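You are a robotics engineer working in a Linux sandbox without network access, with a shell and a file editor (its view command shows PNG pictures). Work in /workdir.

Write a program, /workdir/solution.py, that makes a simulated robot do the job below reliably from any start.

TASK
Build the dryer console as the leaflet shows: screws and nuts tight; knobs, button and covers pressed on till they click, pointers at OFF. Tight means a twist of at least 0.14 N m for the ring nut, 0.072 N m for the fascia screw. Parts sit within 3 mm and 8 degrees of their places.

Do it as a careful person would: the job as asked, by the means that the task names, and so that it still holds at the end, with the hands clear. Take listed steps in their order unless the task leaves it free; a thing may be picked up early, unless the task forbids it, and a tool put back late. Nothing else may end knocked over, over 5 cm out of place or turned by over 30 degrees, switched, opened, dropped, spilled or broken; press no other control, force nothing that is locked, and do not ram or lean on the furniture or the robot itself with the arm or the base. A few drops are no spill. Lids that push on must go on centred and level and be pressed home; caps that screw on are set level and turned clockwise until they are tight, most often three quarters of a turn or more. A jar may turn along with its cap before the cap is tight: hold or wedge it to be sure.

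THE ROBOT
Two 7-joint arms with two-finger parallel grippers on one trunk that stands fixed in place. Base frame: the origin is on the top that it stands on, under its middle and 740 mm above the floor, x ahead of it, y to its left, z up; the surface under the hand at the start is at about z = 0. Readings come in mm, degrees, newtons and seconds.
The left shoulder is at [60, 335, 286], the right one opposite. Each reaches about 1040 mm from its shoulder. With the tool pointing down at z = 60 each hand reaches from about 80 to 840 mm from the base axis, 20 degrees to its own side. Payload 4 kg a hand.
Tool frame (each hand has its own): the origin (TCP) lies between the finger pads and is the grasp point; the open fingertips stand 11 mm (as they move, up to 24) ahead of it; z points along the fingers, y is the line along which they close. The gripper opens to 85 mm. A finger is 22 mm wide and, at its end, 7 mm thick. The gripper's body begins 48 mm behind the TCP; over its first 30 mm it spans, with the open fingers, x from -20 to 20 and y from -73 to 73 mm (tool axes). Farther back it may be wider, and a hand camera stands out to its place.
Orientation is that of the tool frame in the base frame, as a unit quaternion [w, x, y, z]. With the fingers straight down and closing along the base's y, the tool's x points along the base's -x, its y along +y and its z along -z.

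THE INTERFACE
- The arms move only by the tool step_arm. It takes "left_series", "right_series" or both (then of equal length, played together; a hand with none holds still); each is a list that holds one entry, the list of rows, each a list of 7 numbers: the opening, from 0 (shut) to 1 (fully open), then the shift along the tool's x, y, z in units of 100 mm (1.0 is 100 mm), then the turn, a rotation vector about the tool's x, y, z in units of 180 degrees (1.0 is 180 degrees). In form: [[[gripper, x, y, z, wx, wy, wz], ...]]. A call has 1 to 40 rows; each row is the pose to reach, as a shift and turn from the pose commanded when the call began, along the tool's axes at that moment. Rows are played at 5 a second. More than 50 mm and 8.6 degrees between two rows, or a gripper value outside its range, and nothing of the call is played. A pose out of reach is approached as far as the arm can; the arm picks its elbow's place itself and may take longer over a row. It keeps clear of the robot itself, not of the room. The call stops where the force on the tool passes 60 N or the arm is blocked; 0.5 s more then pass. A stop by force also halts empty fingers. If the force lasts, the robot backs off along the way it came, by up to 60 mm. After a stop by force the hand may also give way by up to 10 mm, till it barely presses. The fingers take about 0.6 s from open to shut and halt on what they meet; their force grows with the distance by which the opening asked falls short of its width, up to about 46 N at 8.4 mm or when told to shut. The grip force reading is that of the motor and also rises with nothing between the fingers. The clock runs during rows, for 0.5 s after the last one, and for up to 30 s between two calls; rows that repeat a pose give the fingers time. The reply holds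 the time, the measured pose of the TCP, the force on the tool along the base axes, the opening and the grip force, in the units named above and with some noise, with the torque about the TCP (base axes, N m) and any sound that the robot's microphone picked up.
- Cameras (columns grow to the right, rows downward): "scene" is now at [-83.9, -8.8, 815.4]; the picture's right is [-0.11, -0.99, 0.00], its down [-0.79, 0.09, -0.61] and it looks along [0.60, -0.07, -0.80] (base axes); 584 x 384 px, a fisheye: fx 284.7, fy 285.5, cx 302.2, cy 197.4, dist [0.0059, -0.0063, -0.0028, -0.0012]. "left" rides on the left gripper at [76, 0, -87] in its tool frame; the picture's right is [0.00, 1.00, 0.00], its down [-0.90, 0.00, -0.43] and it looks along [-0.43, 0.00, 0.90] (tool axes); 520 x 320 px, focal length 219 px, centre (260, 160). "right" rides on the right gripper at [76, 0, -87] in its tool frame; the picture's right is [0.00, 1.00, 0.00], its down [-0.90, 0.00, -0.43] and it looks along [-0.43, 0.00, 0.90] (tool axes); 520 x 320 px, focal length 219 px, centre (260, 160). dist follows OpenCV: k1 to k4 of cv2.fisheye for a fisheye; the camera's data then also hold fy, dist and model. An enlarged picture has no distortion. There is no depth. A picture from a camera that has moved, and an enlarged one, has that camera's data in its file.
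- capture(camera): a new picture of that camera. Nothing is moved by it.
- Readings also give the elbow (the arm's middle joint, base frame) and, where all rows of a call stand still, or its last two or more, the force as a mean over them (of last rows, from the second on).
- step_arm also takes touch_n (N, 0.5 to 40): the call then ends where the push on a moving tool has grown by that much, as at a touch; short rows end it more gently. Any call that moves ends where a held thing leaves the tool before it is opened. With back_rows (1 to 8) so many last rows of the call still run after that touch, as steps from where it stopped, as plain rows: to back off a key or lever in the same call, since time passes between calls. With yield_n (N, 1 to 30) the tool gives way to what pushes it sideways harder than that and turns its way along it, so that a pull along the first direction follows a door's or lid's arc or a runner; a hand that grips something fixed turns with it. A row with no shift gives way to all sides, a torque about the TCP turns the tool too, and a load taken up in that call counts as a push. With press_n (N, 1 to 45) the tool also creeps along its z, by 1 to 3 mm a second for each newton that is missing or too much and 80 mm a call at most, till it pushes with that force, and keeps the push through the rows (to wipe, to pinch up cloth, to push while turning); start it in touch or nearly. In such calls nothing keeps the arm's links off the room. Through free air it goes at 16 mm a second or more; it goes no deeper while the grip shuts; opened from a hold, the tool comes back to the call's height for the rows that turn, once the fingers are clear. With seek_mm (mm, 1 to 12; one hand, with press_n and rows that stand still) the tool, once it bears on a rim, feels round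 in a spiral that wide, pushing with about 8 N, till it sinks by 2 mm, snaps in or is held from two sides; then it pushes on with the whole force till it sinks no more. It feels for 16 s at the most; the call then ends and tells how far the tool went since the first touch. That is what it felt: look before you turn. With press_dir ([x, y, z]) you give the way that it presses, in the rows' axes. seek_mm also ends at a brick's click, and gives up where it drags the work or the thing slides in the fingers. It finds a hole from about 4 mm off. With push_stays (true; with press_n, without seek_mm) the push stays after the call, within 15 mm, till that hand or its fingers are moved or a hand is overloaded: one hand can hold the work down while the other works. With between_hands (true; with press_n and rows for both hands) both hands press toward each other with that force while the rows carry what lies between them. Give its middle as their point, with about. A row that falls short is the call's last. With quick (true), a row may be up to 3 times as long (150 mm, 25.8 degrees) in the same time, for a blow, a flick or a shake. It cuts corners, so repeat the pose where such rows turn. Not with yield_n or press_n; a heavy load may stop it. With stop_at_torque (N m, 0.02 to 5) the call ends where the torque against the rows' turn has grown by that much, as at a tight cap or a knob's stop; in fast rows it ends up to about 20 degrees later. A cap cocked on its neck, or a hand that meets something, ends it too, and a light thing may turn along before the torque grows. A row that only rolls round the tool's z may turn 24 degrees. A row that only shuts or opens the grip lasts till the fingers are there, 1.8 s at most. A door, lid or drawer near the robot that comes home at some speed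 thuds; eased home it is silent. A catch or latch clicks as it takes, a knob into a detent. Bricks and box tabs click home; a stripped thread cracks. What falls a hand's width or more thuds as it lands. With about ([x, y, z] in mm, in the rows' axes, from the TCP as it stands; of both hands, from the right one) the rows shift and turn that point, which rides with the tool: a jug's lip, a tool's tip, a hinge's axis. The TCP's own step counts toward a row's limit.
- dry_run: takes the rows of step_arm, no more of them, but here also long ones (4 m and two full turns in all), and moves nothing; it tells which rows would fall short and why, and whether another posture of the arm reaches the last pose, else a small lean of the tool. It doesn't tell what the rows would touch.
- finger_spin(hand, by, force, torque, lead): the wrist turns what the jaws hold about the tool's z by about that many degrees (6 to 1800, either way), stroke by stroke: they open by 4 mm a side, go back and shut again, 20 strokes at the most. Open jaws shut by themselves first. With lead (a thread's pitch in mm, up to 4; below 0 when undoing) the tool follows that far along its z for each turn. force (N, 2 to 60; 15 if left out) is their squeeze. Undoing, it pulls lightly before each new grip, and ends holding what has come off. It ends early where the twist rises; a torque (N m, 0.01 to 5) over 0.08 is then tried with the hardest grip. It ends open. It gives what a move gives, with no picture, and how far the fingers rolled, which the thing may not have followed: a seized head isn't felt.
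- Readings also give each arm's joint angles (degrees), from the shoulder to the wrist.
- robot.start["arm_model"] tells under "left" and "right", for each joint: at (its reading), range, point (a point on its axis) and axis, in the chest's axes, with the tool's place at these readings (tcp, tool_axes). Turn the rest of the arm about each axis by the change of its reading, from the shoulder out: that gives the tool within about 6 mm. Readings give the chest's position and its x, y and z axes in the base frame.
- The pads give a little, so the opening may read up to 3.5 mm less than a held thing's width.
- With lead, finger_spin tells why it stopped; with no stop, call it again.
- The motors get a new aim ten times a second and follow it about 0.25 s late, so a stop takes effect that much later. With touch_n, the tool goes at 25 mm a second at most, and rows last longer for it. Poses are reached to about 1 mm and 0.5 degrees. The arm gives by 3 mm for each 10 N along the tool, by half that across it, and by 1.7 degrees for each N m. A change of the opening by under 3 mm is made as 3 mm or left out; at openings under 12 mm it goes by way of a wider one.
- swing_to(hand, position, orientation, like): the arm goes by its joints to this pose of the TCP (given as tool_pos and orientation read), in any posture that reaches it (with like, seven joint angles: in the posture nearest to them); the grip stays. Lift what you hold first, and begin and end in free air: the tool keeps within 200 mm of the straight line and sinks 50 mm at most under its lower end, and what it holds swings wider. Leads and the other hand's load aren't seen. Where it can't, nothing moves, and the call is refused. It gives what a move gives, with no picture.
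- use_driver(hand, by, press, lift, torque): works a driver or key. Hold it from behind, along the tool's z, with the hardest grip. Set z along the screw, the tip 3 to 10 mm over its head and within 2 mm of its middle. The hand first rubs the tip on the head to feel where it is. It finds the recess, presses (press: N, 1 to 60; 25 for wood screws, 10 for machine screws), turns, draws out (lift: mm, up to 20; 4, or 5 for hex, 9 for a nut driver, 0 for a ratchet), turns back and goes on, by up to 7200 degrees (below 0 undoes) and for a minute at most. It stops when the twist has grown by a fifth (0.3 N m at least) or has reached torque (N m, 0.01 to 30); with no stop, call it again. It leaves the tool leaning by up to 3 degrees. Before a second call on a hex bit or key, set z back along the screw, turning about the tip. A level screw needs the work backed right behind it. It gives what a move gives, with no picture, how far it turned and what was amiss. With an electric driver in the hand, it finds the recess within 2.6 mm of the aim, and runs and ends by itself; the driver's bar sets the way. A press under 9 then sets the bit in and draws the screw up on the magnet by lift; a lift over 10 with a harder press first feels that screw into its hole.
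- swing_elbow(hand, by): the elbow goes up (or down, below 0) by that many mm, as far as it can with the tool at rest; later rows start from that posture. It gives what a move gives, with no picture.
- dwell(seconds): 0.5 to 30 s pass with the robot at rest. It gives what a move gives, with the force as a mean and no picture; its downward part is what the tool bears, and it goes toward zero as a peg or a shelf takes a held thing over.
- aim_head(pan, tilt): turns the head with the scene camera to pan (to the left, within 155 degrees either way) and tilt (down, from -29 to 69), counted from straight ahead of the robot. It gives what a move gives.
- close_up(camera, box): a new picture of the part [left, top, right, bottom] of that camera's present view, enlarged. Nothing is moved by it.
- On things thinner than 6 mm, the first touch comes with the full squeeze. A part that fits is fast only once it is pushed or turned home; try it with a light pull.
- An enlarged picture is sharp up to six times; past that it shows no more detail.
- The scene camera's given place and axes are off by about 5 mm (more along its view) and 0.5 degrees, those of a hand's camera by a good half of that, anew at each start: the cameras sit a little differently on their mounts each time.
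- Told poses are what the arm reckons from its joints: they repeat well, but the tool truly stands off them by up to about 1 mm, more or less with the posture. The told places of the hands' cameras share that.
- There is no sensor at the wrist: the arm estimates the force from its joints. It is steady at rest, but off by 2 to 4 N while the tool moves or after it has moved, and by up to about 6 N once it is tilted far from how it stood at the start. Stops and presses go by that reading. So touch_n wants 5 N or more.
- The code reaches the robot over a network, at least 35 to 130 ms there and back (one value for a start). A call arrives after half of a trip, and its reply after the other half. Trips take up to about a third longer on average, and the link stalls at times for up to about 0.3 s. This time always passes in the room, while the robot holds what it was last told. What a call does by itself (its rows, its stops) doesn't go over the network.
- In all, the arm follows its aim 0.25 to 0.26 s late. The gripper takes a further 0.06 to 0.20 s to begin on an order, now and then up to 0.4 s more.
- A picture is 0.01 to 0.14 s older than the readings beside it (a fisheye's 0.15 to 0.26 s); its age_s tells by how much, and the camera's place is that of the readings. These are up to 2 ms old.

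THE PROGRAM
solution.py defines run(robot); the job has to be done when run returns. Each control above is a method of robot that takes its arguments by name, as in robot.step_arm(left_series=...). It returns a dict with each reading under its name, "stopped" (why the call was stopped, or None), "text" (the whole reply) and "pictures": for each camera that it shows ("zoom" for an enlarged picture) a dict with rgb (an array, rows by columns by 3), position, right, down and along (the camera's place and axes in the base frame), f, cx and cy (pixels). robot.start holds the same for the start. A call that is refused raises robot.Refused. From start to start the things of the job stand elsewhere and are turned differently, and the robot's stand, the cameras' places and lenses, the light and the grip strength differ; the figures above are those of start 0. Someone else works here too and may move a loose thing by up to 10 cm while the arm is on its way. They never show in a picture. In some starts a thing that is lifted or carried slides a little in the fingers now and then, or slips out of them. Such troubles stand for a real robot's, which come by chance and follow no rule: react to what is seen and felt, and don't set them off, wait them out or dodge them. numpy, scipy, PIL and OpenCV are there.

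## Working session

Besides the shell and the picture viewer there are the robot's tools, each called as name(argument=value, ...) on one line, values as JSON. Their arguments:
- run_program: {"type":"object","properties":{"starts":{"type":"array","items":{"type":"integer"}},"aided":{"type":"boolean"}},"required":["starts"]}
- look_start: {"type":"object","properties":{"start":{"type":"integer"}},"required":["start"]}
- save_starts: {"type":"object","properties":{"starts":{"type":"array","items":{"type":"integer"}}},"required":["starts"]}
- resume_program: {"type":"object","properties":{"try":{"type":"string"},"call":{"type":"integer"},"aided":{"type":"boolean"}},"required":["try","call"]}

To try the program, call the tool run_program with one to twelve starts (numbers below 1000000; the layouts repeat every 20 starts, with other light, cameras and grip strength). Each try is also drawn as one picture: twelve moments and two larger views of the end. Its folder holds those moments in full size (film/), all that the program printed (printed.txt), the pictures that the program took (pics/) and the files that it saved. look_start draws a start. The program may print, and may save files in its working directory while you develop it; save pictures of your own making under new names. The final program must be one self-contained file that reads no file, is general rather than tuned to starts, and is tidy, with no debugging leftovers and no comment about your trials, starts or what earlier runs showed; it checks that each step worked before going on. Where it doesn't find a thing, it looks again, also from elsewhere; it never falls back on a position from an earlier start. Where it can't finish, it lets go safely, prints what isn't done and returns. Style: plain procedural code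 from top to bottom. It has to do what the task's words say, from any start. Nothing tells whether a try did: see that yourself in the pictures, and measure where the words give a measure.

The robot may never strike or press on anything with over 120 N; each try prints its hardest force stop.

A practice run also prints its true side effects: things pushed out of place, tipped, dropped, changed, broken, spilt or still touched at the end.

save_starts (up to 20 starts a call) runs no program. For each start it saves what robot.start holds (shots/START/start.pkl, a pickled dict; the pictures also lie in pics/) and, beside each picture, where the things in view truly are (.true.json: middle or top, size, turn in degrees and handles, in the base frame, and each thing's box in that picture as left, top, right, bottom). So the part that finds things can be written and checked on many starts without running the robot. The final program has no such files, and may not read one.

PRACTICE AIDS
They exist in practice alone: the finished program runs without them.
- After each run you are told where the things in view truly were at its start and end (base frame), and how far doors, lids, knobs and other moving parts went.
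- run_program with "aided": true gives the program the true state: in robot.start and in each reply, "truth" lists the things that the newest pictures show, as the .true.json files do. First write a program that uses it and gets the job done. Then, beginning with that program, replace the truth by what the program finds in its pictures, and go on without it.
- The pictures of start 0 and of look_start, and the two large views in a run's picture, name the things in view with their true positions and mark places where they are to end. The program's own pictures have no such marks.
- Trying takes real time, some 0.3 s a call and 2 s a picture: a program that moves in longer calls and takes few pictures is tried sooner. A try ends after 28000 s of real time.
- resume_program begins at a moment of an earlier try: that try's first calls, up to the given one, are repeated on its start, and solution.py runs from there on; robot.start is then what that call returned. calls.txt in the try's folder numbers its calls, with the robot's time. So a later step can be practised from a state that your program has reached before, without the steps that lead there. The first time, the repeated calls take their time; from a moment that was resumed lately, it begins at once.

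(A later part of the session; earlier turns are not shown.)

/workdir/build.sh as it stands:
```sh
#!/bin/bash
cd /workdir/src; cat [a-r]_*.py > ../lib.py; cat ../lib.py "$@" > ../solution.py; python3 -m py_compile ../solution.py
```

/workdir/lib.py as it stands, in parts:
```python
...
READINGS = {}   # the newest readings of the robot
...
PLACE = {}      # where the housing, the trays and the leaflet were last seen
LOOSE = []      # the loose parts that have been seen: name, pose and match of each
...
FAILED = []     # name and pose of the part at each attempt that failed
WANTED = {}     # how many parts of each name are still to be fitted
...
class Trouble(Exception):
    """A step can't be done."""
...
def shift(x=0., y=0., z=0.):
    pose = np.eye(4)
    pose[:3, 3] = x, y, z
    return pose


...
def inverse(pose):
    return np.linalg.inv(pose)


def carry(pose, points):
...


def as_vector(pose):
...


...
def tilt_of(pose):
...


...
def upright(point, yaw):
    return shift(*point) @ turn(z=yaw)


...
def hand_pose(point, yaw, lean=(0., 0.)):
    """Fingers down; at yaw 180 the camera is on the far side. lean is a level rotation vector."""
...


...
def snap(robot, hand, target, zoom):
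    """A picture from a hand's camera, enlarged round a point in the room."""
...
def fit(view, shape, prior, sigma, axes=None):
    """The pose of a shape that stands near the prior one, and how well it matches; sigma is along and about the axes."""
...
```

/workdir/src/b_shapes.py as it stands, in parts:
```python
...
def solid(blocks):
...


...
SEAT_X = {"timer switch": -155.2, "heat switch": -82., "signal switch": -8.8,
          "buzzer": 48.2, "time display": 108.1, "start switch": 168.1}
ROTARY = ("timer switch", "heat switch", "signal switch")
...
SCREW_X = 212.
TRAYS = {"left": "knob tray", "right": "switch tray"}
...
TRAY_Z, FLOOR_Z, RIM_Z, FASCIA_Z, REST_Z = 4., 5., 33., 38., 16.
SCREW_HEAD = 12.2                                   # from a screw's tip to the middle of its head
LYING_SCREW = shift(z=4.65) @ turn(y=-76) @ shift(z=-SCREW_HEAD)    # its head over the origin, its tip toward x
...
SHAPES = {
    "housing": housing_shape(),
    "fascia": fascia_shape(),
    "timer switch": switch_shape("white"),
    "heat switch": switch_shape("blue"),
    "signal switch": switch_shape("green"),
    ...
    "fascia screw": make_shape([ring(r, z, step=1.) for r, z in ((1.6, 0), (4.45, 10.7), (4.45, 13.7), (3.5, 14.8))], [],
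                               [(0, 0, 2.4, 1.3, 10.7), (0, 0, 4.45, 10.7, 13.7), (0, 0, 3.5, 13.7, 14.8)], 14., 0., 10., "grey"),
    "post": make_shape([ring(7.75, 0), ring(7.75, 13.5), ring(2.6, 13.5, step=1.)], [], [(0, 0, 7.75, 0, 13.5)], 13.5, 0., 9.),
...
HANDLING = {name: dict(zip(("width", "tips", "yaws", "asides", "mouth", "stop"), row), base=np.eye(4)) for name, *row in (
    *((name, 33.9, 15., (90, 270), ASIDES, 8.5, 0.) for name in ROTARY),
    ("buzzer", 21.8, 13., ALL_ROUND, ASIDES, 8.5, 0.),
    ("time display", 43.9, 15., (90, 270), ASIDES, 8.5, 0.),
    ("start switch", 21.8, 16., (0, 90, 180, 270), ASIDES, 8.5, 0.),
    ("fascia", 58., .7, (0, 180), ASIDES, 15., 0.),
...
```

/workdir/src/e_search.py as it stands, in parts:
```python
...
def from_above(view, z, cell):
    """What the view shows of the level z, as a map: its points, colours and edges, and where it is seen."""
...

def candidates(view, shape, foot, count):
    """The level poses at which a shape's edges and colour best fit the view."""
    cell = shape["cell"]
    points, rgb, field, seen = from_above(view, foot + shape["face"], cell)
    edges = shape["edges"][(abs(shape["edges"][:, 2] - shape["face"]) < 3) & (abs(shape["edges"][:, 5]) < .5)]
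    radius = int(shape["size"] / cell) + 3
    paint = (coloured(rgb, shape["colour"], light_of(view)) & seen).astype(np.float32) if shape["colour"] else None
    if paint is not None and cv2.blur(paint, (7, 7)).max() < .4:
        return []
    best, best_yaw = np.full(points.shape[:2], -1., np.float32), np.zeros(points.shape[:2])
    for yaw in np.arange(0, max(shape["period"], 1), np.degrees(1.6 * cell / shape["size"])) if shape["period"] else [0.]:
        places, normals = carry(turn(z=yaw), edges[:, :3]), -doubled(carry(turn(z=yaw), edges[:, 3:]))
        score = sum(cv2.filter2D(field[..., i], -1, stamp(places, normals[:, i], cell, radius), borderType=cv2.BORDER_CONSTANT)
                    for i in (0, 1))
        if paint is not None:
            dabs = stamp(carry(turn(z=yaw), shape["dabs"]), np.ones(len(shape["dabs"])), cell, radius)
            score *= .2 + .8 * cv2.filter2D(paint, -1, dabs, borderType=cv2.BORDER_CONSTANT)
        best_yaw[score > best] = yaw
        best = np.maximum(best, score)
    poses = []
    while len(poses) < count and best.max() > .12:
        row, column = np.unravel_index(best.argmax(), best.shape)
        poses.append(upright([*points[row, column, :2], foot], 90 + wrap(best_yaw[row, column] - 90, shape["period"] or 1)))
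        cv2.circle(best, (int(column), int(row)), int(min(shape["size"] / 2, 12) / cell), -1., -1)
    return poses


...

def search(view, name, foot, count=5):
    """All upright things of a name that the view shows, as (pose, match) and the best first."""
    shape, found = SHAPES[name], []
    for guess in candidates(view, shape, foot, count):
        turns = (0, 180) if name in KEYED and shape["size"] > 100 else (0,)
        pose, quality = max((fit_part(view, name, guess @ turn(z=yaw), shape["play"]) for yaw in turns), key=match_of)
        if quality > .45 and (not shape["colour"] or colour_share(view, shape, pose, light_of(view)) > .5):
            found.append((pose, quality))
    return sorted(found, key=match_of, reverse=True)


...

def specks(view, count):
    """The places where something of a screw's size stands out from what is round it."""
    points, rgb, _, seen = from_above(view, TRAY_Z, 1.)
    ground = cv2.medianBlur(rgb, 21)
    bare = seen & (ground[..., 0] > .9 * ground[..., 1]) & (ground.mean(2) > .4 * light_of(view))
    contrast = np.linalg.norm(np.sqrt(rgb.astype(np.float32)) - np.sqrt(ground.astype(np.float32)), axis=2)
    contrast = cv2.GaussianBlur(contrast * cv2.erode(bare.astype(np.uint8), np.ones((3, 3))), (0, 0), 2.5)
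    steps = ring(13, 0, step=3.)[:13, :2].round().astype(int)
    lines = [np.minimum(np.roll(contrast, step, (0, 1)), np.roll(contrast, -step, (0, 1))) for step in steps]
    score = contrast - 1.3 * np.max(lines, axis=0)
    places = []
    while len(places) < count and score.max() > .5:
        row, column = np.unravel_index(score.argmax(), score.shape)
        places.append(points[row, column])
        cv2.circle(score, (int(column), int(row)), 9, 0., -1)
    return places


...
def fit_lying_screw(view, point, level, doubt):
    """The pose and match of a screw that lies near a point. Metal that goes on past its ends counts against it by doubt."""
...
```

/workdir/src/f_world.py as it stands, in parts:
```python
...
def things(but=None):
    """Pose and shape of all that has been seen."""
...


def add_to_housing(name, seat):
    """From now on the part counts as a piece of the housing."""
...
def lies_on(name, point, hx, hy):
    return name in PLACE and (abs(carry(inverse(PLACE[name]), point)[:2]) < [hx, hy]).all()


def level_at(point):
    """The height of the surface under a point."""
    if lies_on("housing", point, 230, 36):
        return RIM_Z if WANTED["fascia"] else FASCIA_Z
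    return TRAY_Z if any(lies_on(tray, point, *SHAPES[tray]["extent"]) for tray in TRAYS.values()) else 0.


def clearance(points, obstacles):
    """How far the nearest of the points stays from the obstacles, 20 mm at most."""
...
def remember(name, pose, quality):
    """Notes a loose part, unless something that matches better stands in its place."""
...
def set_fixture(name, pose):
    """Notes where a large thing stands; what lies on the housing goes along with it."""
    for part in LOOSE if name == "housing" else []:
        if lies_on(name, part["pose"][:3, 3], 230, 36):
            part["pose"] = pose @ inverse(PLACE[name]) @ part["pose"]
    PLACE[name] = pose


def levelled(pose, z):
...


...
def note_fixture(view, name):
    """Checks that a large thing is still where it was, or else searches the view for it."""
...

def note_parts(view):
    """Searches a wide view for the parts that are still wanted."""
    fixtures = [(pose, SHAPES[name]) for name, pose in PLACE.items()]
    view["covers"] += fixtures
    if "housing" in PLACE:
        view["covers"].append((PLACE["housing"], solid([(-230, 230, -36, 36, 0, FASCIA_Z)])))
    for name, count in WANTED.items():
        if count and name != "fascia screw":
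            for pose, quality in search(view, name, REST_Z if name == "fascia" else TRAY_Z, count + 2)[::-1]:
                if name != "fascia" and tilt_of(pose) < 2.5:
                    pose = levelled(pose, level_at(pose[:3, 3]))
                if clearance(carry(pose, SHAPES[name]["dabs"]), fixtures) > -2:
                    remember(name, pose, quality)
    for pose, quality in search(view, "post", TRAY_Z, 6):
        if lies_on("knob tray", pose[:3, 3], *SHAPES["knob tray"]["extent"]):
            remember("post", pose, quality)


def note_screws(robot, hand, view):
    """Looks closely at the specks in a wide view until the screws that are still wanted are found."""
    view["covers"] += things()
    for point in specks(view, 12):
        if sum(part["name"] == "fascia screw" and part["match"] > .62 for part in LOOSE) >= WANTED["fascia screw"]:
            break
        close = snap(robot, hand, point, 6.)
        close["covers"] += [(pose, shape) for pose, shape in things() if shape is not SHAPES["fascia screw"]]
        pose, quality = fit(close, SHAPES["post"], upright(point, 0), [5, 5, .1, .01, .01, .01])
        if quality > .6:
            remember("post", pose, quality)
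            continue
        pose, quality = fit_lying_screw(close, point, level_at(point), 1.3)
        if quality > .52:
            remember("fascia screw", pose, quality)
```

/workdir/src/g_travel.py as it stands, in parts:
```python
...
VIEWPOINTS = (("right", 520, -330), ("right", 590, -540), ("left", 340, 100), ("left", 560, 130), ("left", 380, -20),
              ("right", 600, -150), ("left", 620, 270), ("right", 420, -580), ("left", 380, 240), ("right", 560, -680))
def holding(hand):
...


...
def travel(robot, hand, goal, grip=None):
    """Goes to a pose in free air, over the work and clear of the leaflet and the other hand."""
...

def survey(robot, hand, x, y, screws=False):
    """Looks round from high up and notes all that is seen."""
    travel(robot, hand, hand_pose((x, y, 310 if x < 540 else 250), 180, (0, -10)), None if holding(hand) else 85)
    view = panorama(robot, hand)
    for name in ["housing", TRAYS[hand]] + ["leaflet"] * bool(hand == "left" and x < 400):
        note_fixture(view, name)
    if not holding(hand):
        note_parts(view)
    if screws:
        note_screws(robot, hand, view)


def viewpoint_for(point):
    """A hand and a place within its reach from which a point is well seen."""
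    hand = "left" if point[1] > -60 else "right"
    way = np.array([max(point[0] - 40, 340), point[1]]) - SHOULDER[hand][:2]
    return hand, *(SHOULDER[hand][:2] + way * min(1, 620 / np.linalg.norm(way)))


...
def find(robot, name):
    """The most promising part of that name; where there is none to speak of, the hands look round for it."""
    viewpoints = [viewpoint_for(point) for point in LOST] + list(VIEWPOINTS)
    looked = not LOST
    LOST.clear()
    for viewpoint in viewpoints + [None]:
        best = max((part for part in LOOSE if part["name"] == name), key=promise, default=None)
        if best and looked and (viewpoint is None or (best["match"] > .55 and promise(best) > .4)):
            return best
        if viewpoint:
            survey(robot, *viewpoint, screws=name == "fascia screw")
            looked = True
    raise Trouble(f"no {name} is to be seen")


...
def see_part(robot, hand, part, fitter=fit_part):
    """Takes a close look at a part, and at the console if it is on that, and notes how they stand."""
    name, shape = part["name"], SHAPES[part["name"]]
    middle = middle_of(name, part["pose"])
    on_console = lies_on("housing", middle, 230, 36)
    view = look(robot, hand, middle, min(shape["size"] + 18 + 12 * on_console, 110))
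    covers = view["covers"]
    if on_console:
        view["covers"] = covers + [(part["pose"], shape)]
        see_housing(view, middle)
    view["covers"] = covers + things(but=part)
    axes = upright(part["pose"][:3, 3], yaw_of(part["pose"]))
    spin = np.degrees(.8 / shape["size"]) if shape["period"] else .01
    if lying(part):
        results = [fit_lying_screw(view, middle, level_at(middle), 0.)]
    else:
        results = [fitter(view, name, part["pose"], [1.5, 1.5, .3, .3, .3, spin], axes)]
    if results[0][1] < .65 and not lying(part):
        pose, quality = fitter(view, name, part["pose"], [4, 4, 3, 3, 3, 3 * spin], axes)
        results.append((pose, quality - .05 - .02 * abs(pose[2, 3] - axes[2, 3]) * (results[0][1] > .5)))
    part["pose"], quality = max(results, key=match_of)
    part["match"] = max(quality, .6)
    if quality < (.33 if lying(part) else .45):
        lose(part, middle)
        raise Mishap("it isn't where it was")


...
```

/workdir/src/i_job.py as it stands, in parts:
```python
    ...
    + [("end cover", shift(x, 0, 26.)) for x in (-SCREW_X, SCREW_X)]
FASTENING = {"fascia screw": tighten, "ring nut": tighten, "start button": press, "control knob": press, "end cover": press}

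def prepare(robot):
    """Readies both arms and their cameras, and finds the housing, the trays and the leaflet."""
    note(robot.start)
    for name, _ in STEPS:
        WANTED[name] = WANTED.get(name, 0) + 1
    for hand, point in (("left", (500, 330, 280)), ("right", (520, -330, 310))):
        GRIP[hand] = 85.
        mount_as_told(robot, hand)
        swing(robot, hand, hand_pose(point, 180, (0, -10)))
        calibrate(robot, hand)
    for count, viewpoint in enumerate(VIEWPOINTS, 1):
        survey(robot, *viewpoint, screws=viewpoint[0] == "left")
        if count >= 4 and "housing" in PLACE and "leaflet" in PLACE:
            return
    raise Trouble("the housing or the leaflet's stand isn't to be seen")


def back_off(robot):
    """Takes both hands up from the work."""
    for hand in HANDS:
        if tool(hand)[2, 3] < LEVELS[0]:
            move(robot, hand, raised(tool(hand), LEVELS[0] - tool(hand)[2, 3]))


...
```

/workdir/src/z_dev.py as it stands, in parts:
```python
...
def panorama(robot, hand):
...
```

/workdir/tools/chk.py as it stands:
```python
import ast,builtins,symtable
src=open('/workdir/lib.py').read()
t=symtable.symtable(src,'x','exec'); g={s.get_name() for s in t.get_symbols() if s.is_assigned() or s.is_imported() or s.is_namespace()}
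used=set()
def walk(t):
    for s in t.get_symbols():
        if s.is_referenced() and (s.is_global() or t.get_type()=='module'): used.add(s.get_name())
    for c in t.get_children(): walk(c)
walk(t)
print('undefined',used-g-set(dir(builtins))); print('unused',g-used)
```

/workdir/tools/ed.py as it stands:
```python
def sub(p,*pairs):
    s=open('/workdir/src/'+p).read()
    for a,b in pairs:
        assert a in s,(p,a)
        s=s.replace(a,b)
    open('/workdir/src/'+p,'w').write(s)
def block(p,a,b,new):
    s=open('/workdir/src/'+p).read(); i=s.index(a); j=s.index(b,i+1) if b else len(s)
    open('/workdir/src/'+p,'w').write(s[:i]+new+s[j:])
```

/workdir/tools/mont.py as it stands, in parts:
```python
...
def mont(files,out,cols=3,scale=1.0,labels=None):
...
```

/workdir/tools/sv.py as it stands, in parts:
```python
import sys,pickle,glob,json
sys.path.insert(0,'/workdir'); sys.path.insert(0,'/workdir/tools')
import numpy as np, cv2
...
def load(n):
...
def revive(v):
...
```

look_start(start=16)

```text
time: 0.0
left_tool_pos: [375.6, 22.8, 352.8]
left_orientation: [0.0, 0.0, 1.0, 0.001]
left_force: [0.0, 0.0, 0.0]
left_wrist_torque: [0.0, 0.0, 0.0]
left_grip_width: 85.2
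left_finger_force: 0.1
left_joint angles: [36.9, 18.2, -10.4, 76.5, 3.2, 85.7, 132.9]
left_elbow: [167.0, 256.0, 685.9]
right_tool_pos: [381.3, -256.1, 341.8]
right_orientation: [0.0, -0.001, 1.0, 0.0]
right_force: [0.0, 0.0, 0.0]
right_wrist_torque: [0.0, 0.0, 0.0]
right_grip_width: 85.2
right_finger_force: 0.0
right_joint angles: [122.8, -30.4, 75.9, 98.9, 29.4, 89.3, 130.7]
right_elbow: [180.9, -499.0, 652.1]
chest position: [0.0, 0.1, 285.7]
chest axes: [[1.0, 0.0004, 0.0], [-0.0004, 1.0, 0.0], [0.0, 0.0, 1.0]]
head pan, tilt: [-31.8, 65.4]
pictures: runs/028_start16/pics/000_scene.png, runs/028_start16/pics/000_right.png, runs/028_start16/pics/000_left.png
```

```bash
cd /workdir && python3 - <<'E'
import sys; sys.path.insert(0,'tools')
from sv import *
s=load(16); print(s.keys())
mont([s['left_pan']['rgb'],'runs/028_start16/pics/000_scene.png'],'view/a.png',2,.85)
E
```

```text
dict_keys(['right_pan', 'right_pan2', 'right_fing', 'left_pan', 'left_pan2', 'left_fing', 'scene', 'scene_zoom', 'mount'])
```

View /workdir/view/a.png

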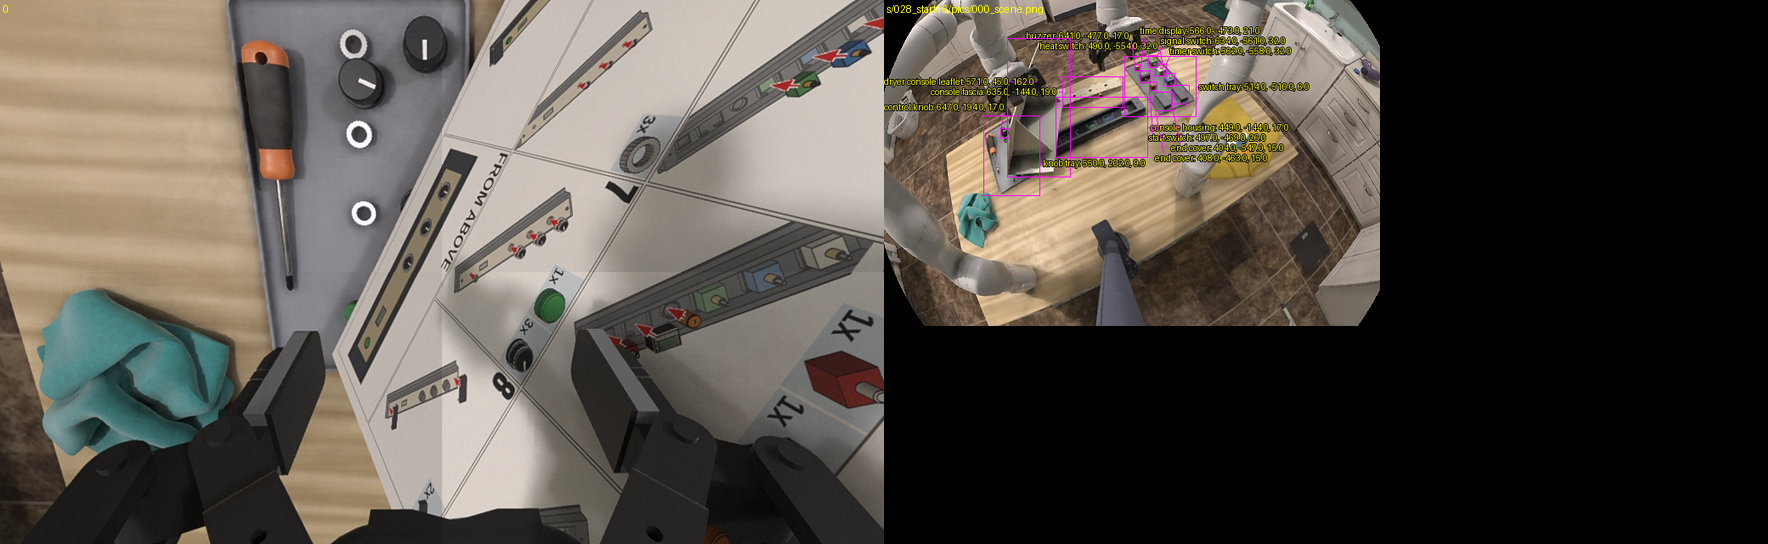

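```bash
cd /workdir && cat > /tmp/e2.py <<'E'
import sys; sys.path.insert(0,'/workdir/tools')
from ed import *
sub('b_shapes.py',
('''SCREW_HEAD = 12.2 ''','''SEAT_Z = dict.fromkeys(SEAT_X, FLOOR_Z) | {"fascia": RIM_Z, "fascia screw": 27.5, "ring nut": FASCIA_Z, "start button": 40.5,
                                           "control knob": 40., "end cover": 26.}
SCREW_HEAD = 12.2 '''),
(', 14., 0., 10., "grey"),',', 14., 0., 10.),'))
block('f_world.py','def note_parts',None,'''def note_parts(view):
    """Searches the table and the trays in a wide view for the parts that are still wanted."""
    fixtures = [(pose, SHAPES[name]) for name, pose in PLACE.items()]
    if "housing" in PLACE:
        fixtures.append((PLACE["housing"], SHAPES["housing"] | solid([(-230, 230, -36, 36, 0, FASCIA_Z)])))
    view = view | dict(covers=view["covers"] + fixtures)
    for name, count in WANTED.items():
        if count and name != "fascia screw":
            for pose, quality in search(view, name, REST_Z if name == "fascia" else TRAY_Z, count + 2)[::-1]:
                if name != "fascia" and tilt_of(pose) < 2.5:
                    pose = levelled(pose, level_at(pose[:3, 3]))
                if clearance(carry(pose, SHAPES[name]["dabs"]), fixtures) > -2 and not on_console(pose[:3, 3]):
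                    remember(name, pose, quality)
    for pose, quality in search(view, "post", TRAY_Z, 6):
        if lies_on("knob tray", pose[:3, 3], *SHAPES["knob tray"]["extent"]):
            remember("post", pose, quality)


def note_strays(view, name):
    """Searches the console in a wide view for a part that has been left on it."""
    view = view | dict(covers=view["covers"] + [(PLACE["housing"], SHAPES["housing"])])
    feet = {SEAT_Z[name] + HANDLING[name][key] for key in ("stop", "mouth")} | {FLOOR_Z if WANTED["fascia"] else FASCIA_Z}
    for pose, quality in sorted((found for foot in feet for found in search(view, name, foot, 3, on_console)), key=match_of):
        remember(name, pose, quality)


def note_screws(robot, hand, view):
    """Looks closely at the specks in a wide view until the screws that are still wanted are found."""
    others = [(pose, shape) for pose, shape in things() if shape is not SHAPES["fascia screw"]]
    view = view | dict(covers=view["covers"] + others)
    for point in specks(view, FASCIA_Z + 3, 5 * (not WANTED["fascia"]), on_console) + specks(view, TRAY_Z, 12):
        if sum(part["name"] == "fascia screw" and part["match"] > .62 for part in LOOSE) >= WANTED["fascia screw"]:
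            break
        close = snap(robot, hand, point, 6.)
        close["covers"] += others
        pose, quality = fit(close, SHAPES["post"], upright(point, 0), [5, 5, .1, .01, .01, .01])
        if quality > .6 and not on_console(point):
            remember("post", pose, quality)
            continue
        pose, quality = fit_lying_screw(close, point, level_at(point), 1.3)
        if quality > .52:
            remember("fascia screw", pose, quality)
''')
sub('f_world.py',
('''    return name in PLACE and (abs(carry(inverse(PLACE[name]), point)[:2]) < [hx, hy]).all()
''','''    return name in PLACE and (abs(carry(inverse(PLACE[name]), point)[..., :2]) < [hx, hy]).all(-1)


def on_console(point):
    return lies_on("housing", point, 230, 36)
'''),
('if lies_on("housing", point, 230, 36):\n        return RIM_Z','if on_console(point):\n        return RIM_Z'),
('if lies_on(name, part["pose"][:3, 3], 230, 36):','if on_console(part["pose"][:3, 3]):'))
sub('e_search.py',
('''def candidates(view, shape, foot, count):
    """The level poses at which a shape's edges and colour best fit the view."""''','''def anywhere(_):
    return True


def candidates(view, shape, foot, count, where):
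    """The level poses at which a shape's edges and colour best fit the view; where tells which places count."""'''),
("    poses = []\n    while len(poses)","    best *= where(points)\n    poses = []\n    while len(poses)"),
("def search(view, name, foot, count=5):","def search(view, name, foot, count, where=anywhere):"),
("candidates(view, shape, foot, count):\n        turns","candidates(view, shape, foot, count, where):\n        turns"),
("def specks(view, count):","def specks(view, z, count, where=anywhere):"),
("from_above(view, TRAY_Z, 1.)","from_above(view, z, 1.)"),
("score = contrast - 1.3 * np.max(lines, axis=0)","score = (contrast - 1.3 * np.max(lines, axis=0)) * where(points)"))
block('g_travel.py','def survey(','def viewpoint_for','''def overview(robot, hand, x, y):
    travel(robot, hand, hand_pose((x, y, 310 if x < 540 else 250), 180, (0, -10)), None if holding(hand) else 85)
    return panorama(robot, hand)


def survey(robot, hand, x, y, missing=None):
    """Looks round from high up and notes all that is seen; for a missing part it looks harder."""
    view = overview(robot, hand, x, y)
    for name in ["housing", TRAYS[hand]] + ["leaflet"] * bool(hand == "left" and x < 400):
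        note_fixture(view, name)
    if not holding(hand):
        note_parts(view)
    if missing and FAILED:
        note_strays(view, missing)
    if missing == "fascia screw":
        note_screws(robot, hand, view)


''')
sub('g_travel.py',
('survey(robot, *viewpoint, screws=name == "fascia screw")','survey(robot, *viewpoint, missing=name)'),
('''    on_console = lies_on("housing", middle, 230, 36)
''',''),
("12 * on_console, 110","12 * on_console(middle), 110"),("    if on_console:","    if on_console(middle):"))
block('i_job.py','STEPS = ','FASTENING','''SWITCH_X, ENDS_X = [SEAT_X[name] for name in ROTARY], [-SCREW_X, SCREW_X]
STEPS = [(name, shift(x, 0, SEAT_Z[name])) for name, places in (
    *((name, [x]) for name, x in SEAT_X.items()), ("fascia", [0]), ("fascia screw", ENDS_X), ("ring nut", SWITCH_X),
    ("start button", [SEAT_X["start switch"]]), ("control knob", SWITCH_X), ("end cover", ENDS_X)) for x in places]
''')
block('i_job.py','    for count, viewpoint in','def back_off','''    for x, y in ((340, 100), (330, 220), (320, 0)):
        note_fixture(overview(robot, "left", x, y), "leaflet")
        if "leaflet" in PLACE:
            break
    else:
        raise Trouble("the leaflet's stand isn't in its place and may be in the arms' way")
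    for count, (hand, x, y) in enumerate(VIEWPOINTS, 1):
        survey(robot, hand, x, y, missing="fascia screw" if hand == "left" else None)
        if count >= 4 and "housing" in PLACE:
            return
    raise Trouble("the housing isn't to be seen")


''')
E
python3 /tmp/e2.py && ./build.sh && python3 tools/chk.py; cat > /tmp/d2.py <<'E'
import sys,time,os,copy; sys.path.insert(0,'/workdir/tools')
from sv import *
np.set_printoptions(precision=1,suppress=True,linewidth=170)
run,k,name=sys.argv[1],int(sys.argv[2]),sys.argv[3]
s=pickle.load(open(f'/workdir/runs/{run}/s{k:02d}.pkl','rb'))
PLACE.update(s['PLACE']); LOOSE[:]=s['LOOSE']; WANTED.update(s['WANTED']); READINGS.update(s['READINGS'])
for n,seat in STEPS[:k]: add_to_housing(n,seat)
WANTED.update(s['WANTED'])
for p in sys.argv[4:]:
    v=revive(pickle.load(open(f'/workdir/runs/{run}/p{int(p):02d}.pkl','rb')))
    note_fixture(v,'housing'); LOOSE[:]=[]
    t=time.time(); note_strays(v,name)
    H=inverse(PLACE['housing'])
    print(p,f'{time.time()-t:.1f}s',[(as_vector(H@q['pose']).round(),round(q['match'],2)) for q in LOOSE])
    if 'screw' in name:
        v['covers']+=things(); print('   specks',[carry(H,x).round()[:2].tolist() for x in specks(v,FASCIA_Z+3,5,on_console)])
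E
python3 /tmp/d2.py 027_start6 7 "fascia screw" 5 6 7 8 9 10; python3 /tmp/d2.py 027_start13 4 "time display" 5 6 7 8 9 10 11;  python3 /tmp/d2.py 027_start13 2 "signal switch" 5 6 7 8 9 10 11; python3 /tmp/d2.py 027_start13 4 "time display" 1 2 3 4
```

```text
undefined set()
unused {'ANYHOW', 'run'}
5 0.7s [(array([135.,   1.,  32.,  -0.,  -0.,  -2.]), 0.61), (array([98., -0., 38., -0., -0., -2.]), 0.64), (array([116.,   0.,  34.,  -0.,  -0.,  -2.]), 0.65), (array([167.,  -1.,  38.,  -0.,  -0.,  -2.]), 0.74)]
   specks [[211.0, -0.0], [92.0, -8.0], [124.0, -8.0], [-198.0, 31.0], [-212.0, -0.0]]
6 0.6s [(array([88., -0., 33., -0., -0., -2.]), 0.53), (array([-213.,    1.,   31.,   -0.,   -0.,   -2.]), 0.55)]
   specks [[139.0, 1.0], [-212.0, -0.0], [89.0, -7.0], [-220.0, -27.0], [-18.0, 1.0]]
7 0.8s [(array([112.,  -1.,  33.,  -0.,  -0.,  -2.]), 0.5), (array([93., -1., 33., -0., -0., -2.]), 0.6), (array([-211.,   -1.,   32.,   -0.,   -0.,   -2.]), 0.65)]
   specks [[210.0, -0.0], [90.0, -8.0], [219.0, -33.0], [-224.0, 30.0], [121.0, -10.0]]
8 0.5s [(array([-215.,   -3.,   33.,   -0.,   -0.,   -2.]), 0.7)]
   specks [[88.0, -9.0], [-90.0, -0.0], [-222.0, -27.0], [119.0, 27.0], [105.0, -9.0]]
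9 0.5s [(array([-4., 26., 33., -0.,  0., -2.]), 0.48), (array([123.,   2.,  34.,  -0.,  -0.,  -2.]), 0.5), (array([104.,   2.,  33.,  -0.,  -0.,  -2.]), 0.5), (array([171.,   2.,  38.,  -0.,   0.,  -2.]), 0.51)]
   specks [[215.0, 2.0], [145.0, 2.0], [95.0, -7.0], [-13.0, -32.0], [222.0, 27.0]]
10 0.5s [(array([171.,  -3.,  38.,  -0.,  -0.,  -2.]), 0.45), (array([125.,  -4.,  33.,  -0.,  -0.,  -2.]), 0.47)]
   specks [[214.0, -1.0], [95.0, -9.0], [126.0, -10.0], [2.0, 29.0], [184.0, 30.0]]
5 2.4s [(array([106.,   7.,  10.,  -1.,  -0.,   0.]), 0.6)]
6 2.5s [(array([109.,   9.,   4.,   0.,  -0.,   1.]), 0.51)]
7 1.9s []
8 2.2s [(array([139.,  13.,  14.,  -0.,  -0.,  90.]), 0.48)]
9 1.9s [(array([100.,   8.,   5.,  -0.,  -0.,   0.]), 0.53)]
10 2.4s [(array([107.,   9.,  16.,  -1.,  -0.,   0.]), 0.58)]
11 2.4s [(array([107.,   6.,  11.,  -1.,  -0.,   1.]), 0.55)]
5 1.6s [(array([-8.,  3., 13.,  1.,  0., -0.]), 0.51)]
6 1.6s [(array([-13.,   2.,  14.,  -0.,   0.,   0.]), 0.55)]
7 1.2s [(array([-15.,   2.,   9.,   0.,   0., -89.]), 0.56)]
8 1.3s [(array([-11.,   5.,   5.,   1.,   0.,   0.]), 0.62)]
9 1.2s []
10 1.5s [(array([-11.,   5.,   6.,   1.,   0.,   0.]), 0.64)]
11 1.4s [(array([-8.,  1., 12.,  1., -0.,  0.]), 0.53)]
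1 2.6s []
2 1.9s []
3 2.3s []
4 1.9s []
```

```bash
cd /workdir && cat > /tmp/e3.py <<'E'
import sys; sys.path.insert(0,'/workdir/tools')
from ed import *
sub('g_travel.py',('''    if missing and FAILED:
        note_strays(view, missing)
    if missing == "fascia screw":
        note_screws(robot, hand, view)
''','''    if missing == "fascia screw":
        note_screws(robot, hand, view)
    elif missing and FAILED:
        note_strays(view, missing)
'''))
sub('f_world.py',("        if quality > .52:","        if quality > (.65 if on_console(point) else .52):"))
E
python3 /tmp/e3.py && ./build.sh z_dev.py
```

```text
(no output)
```

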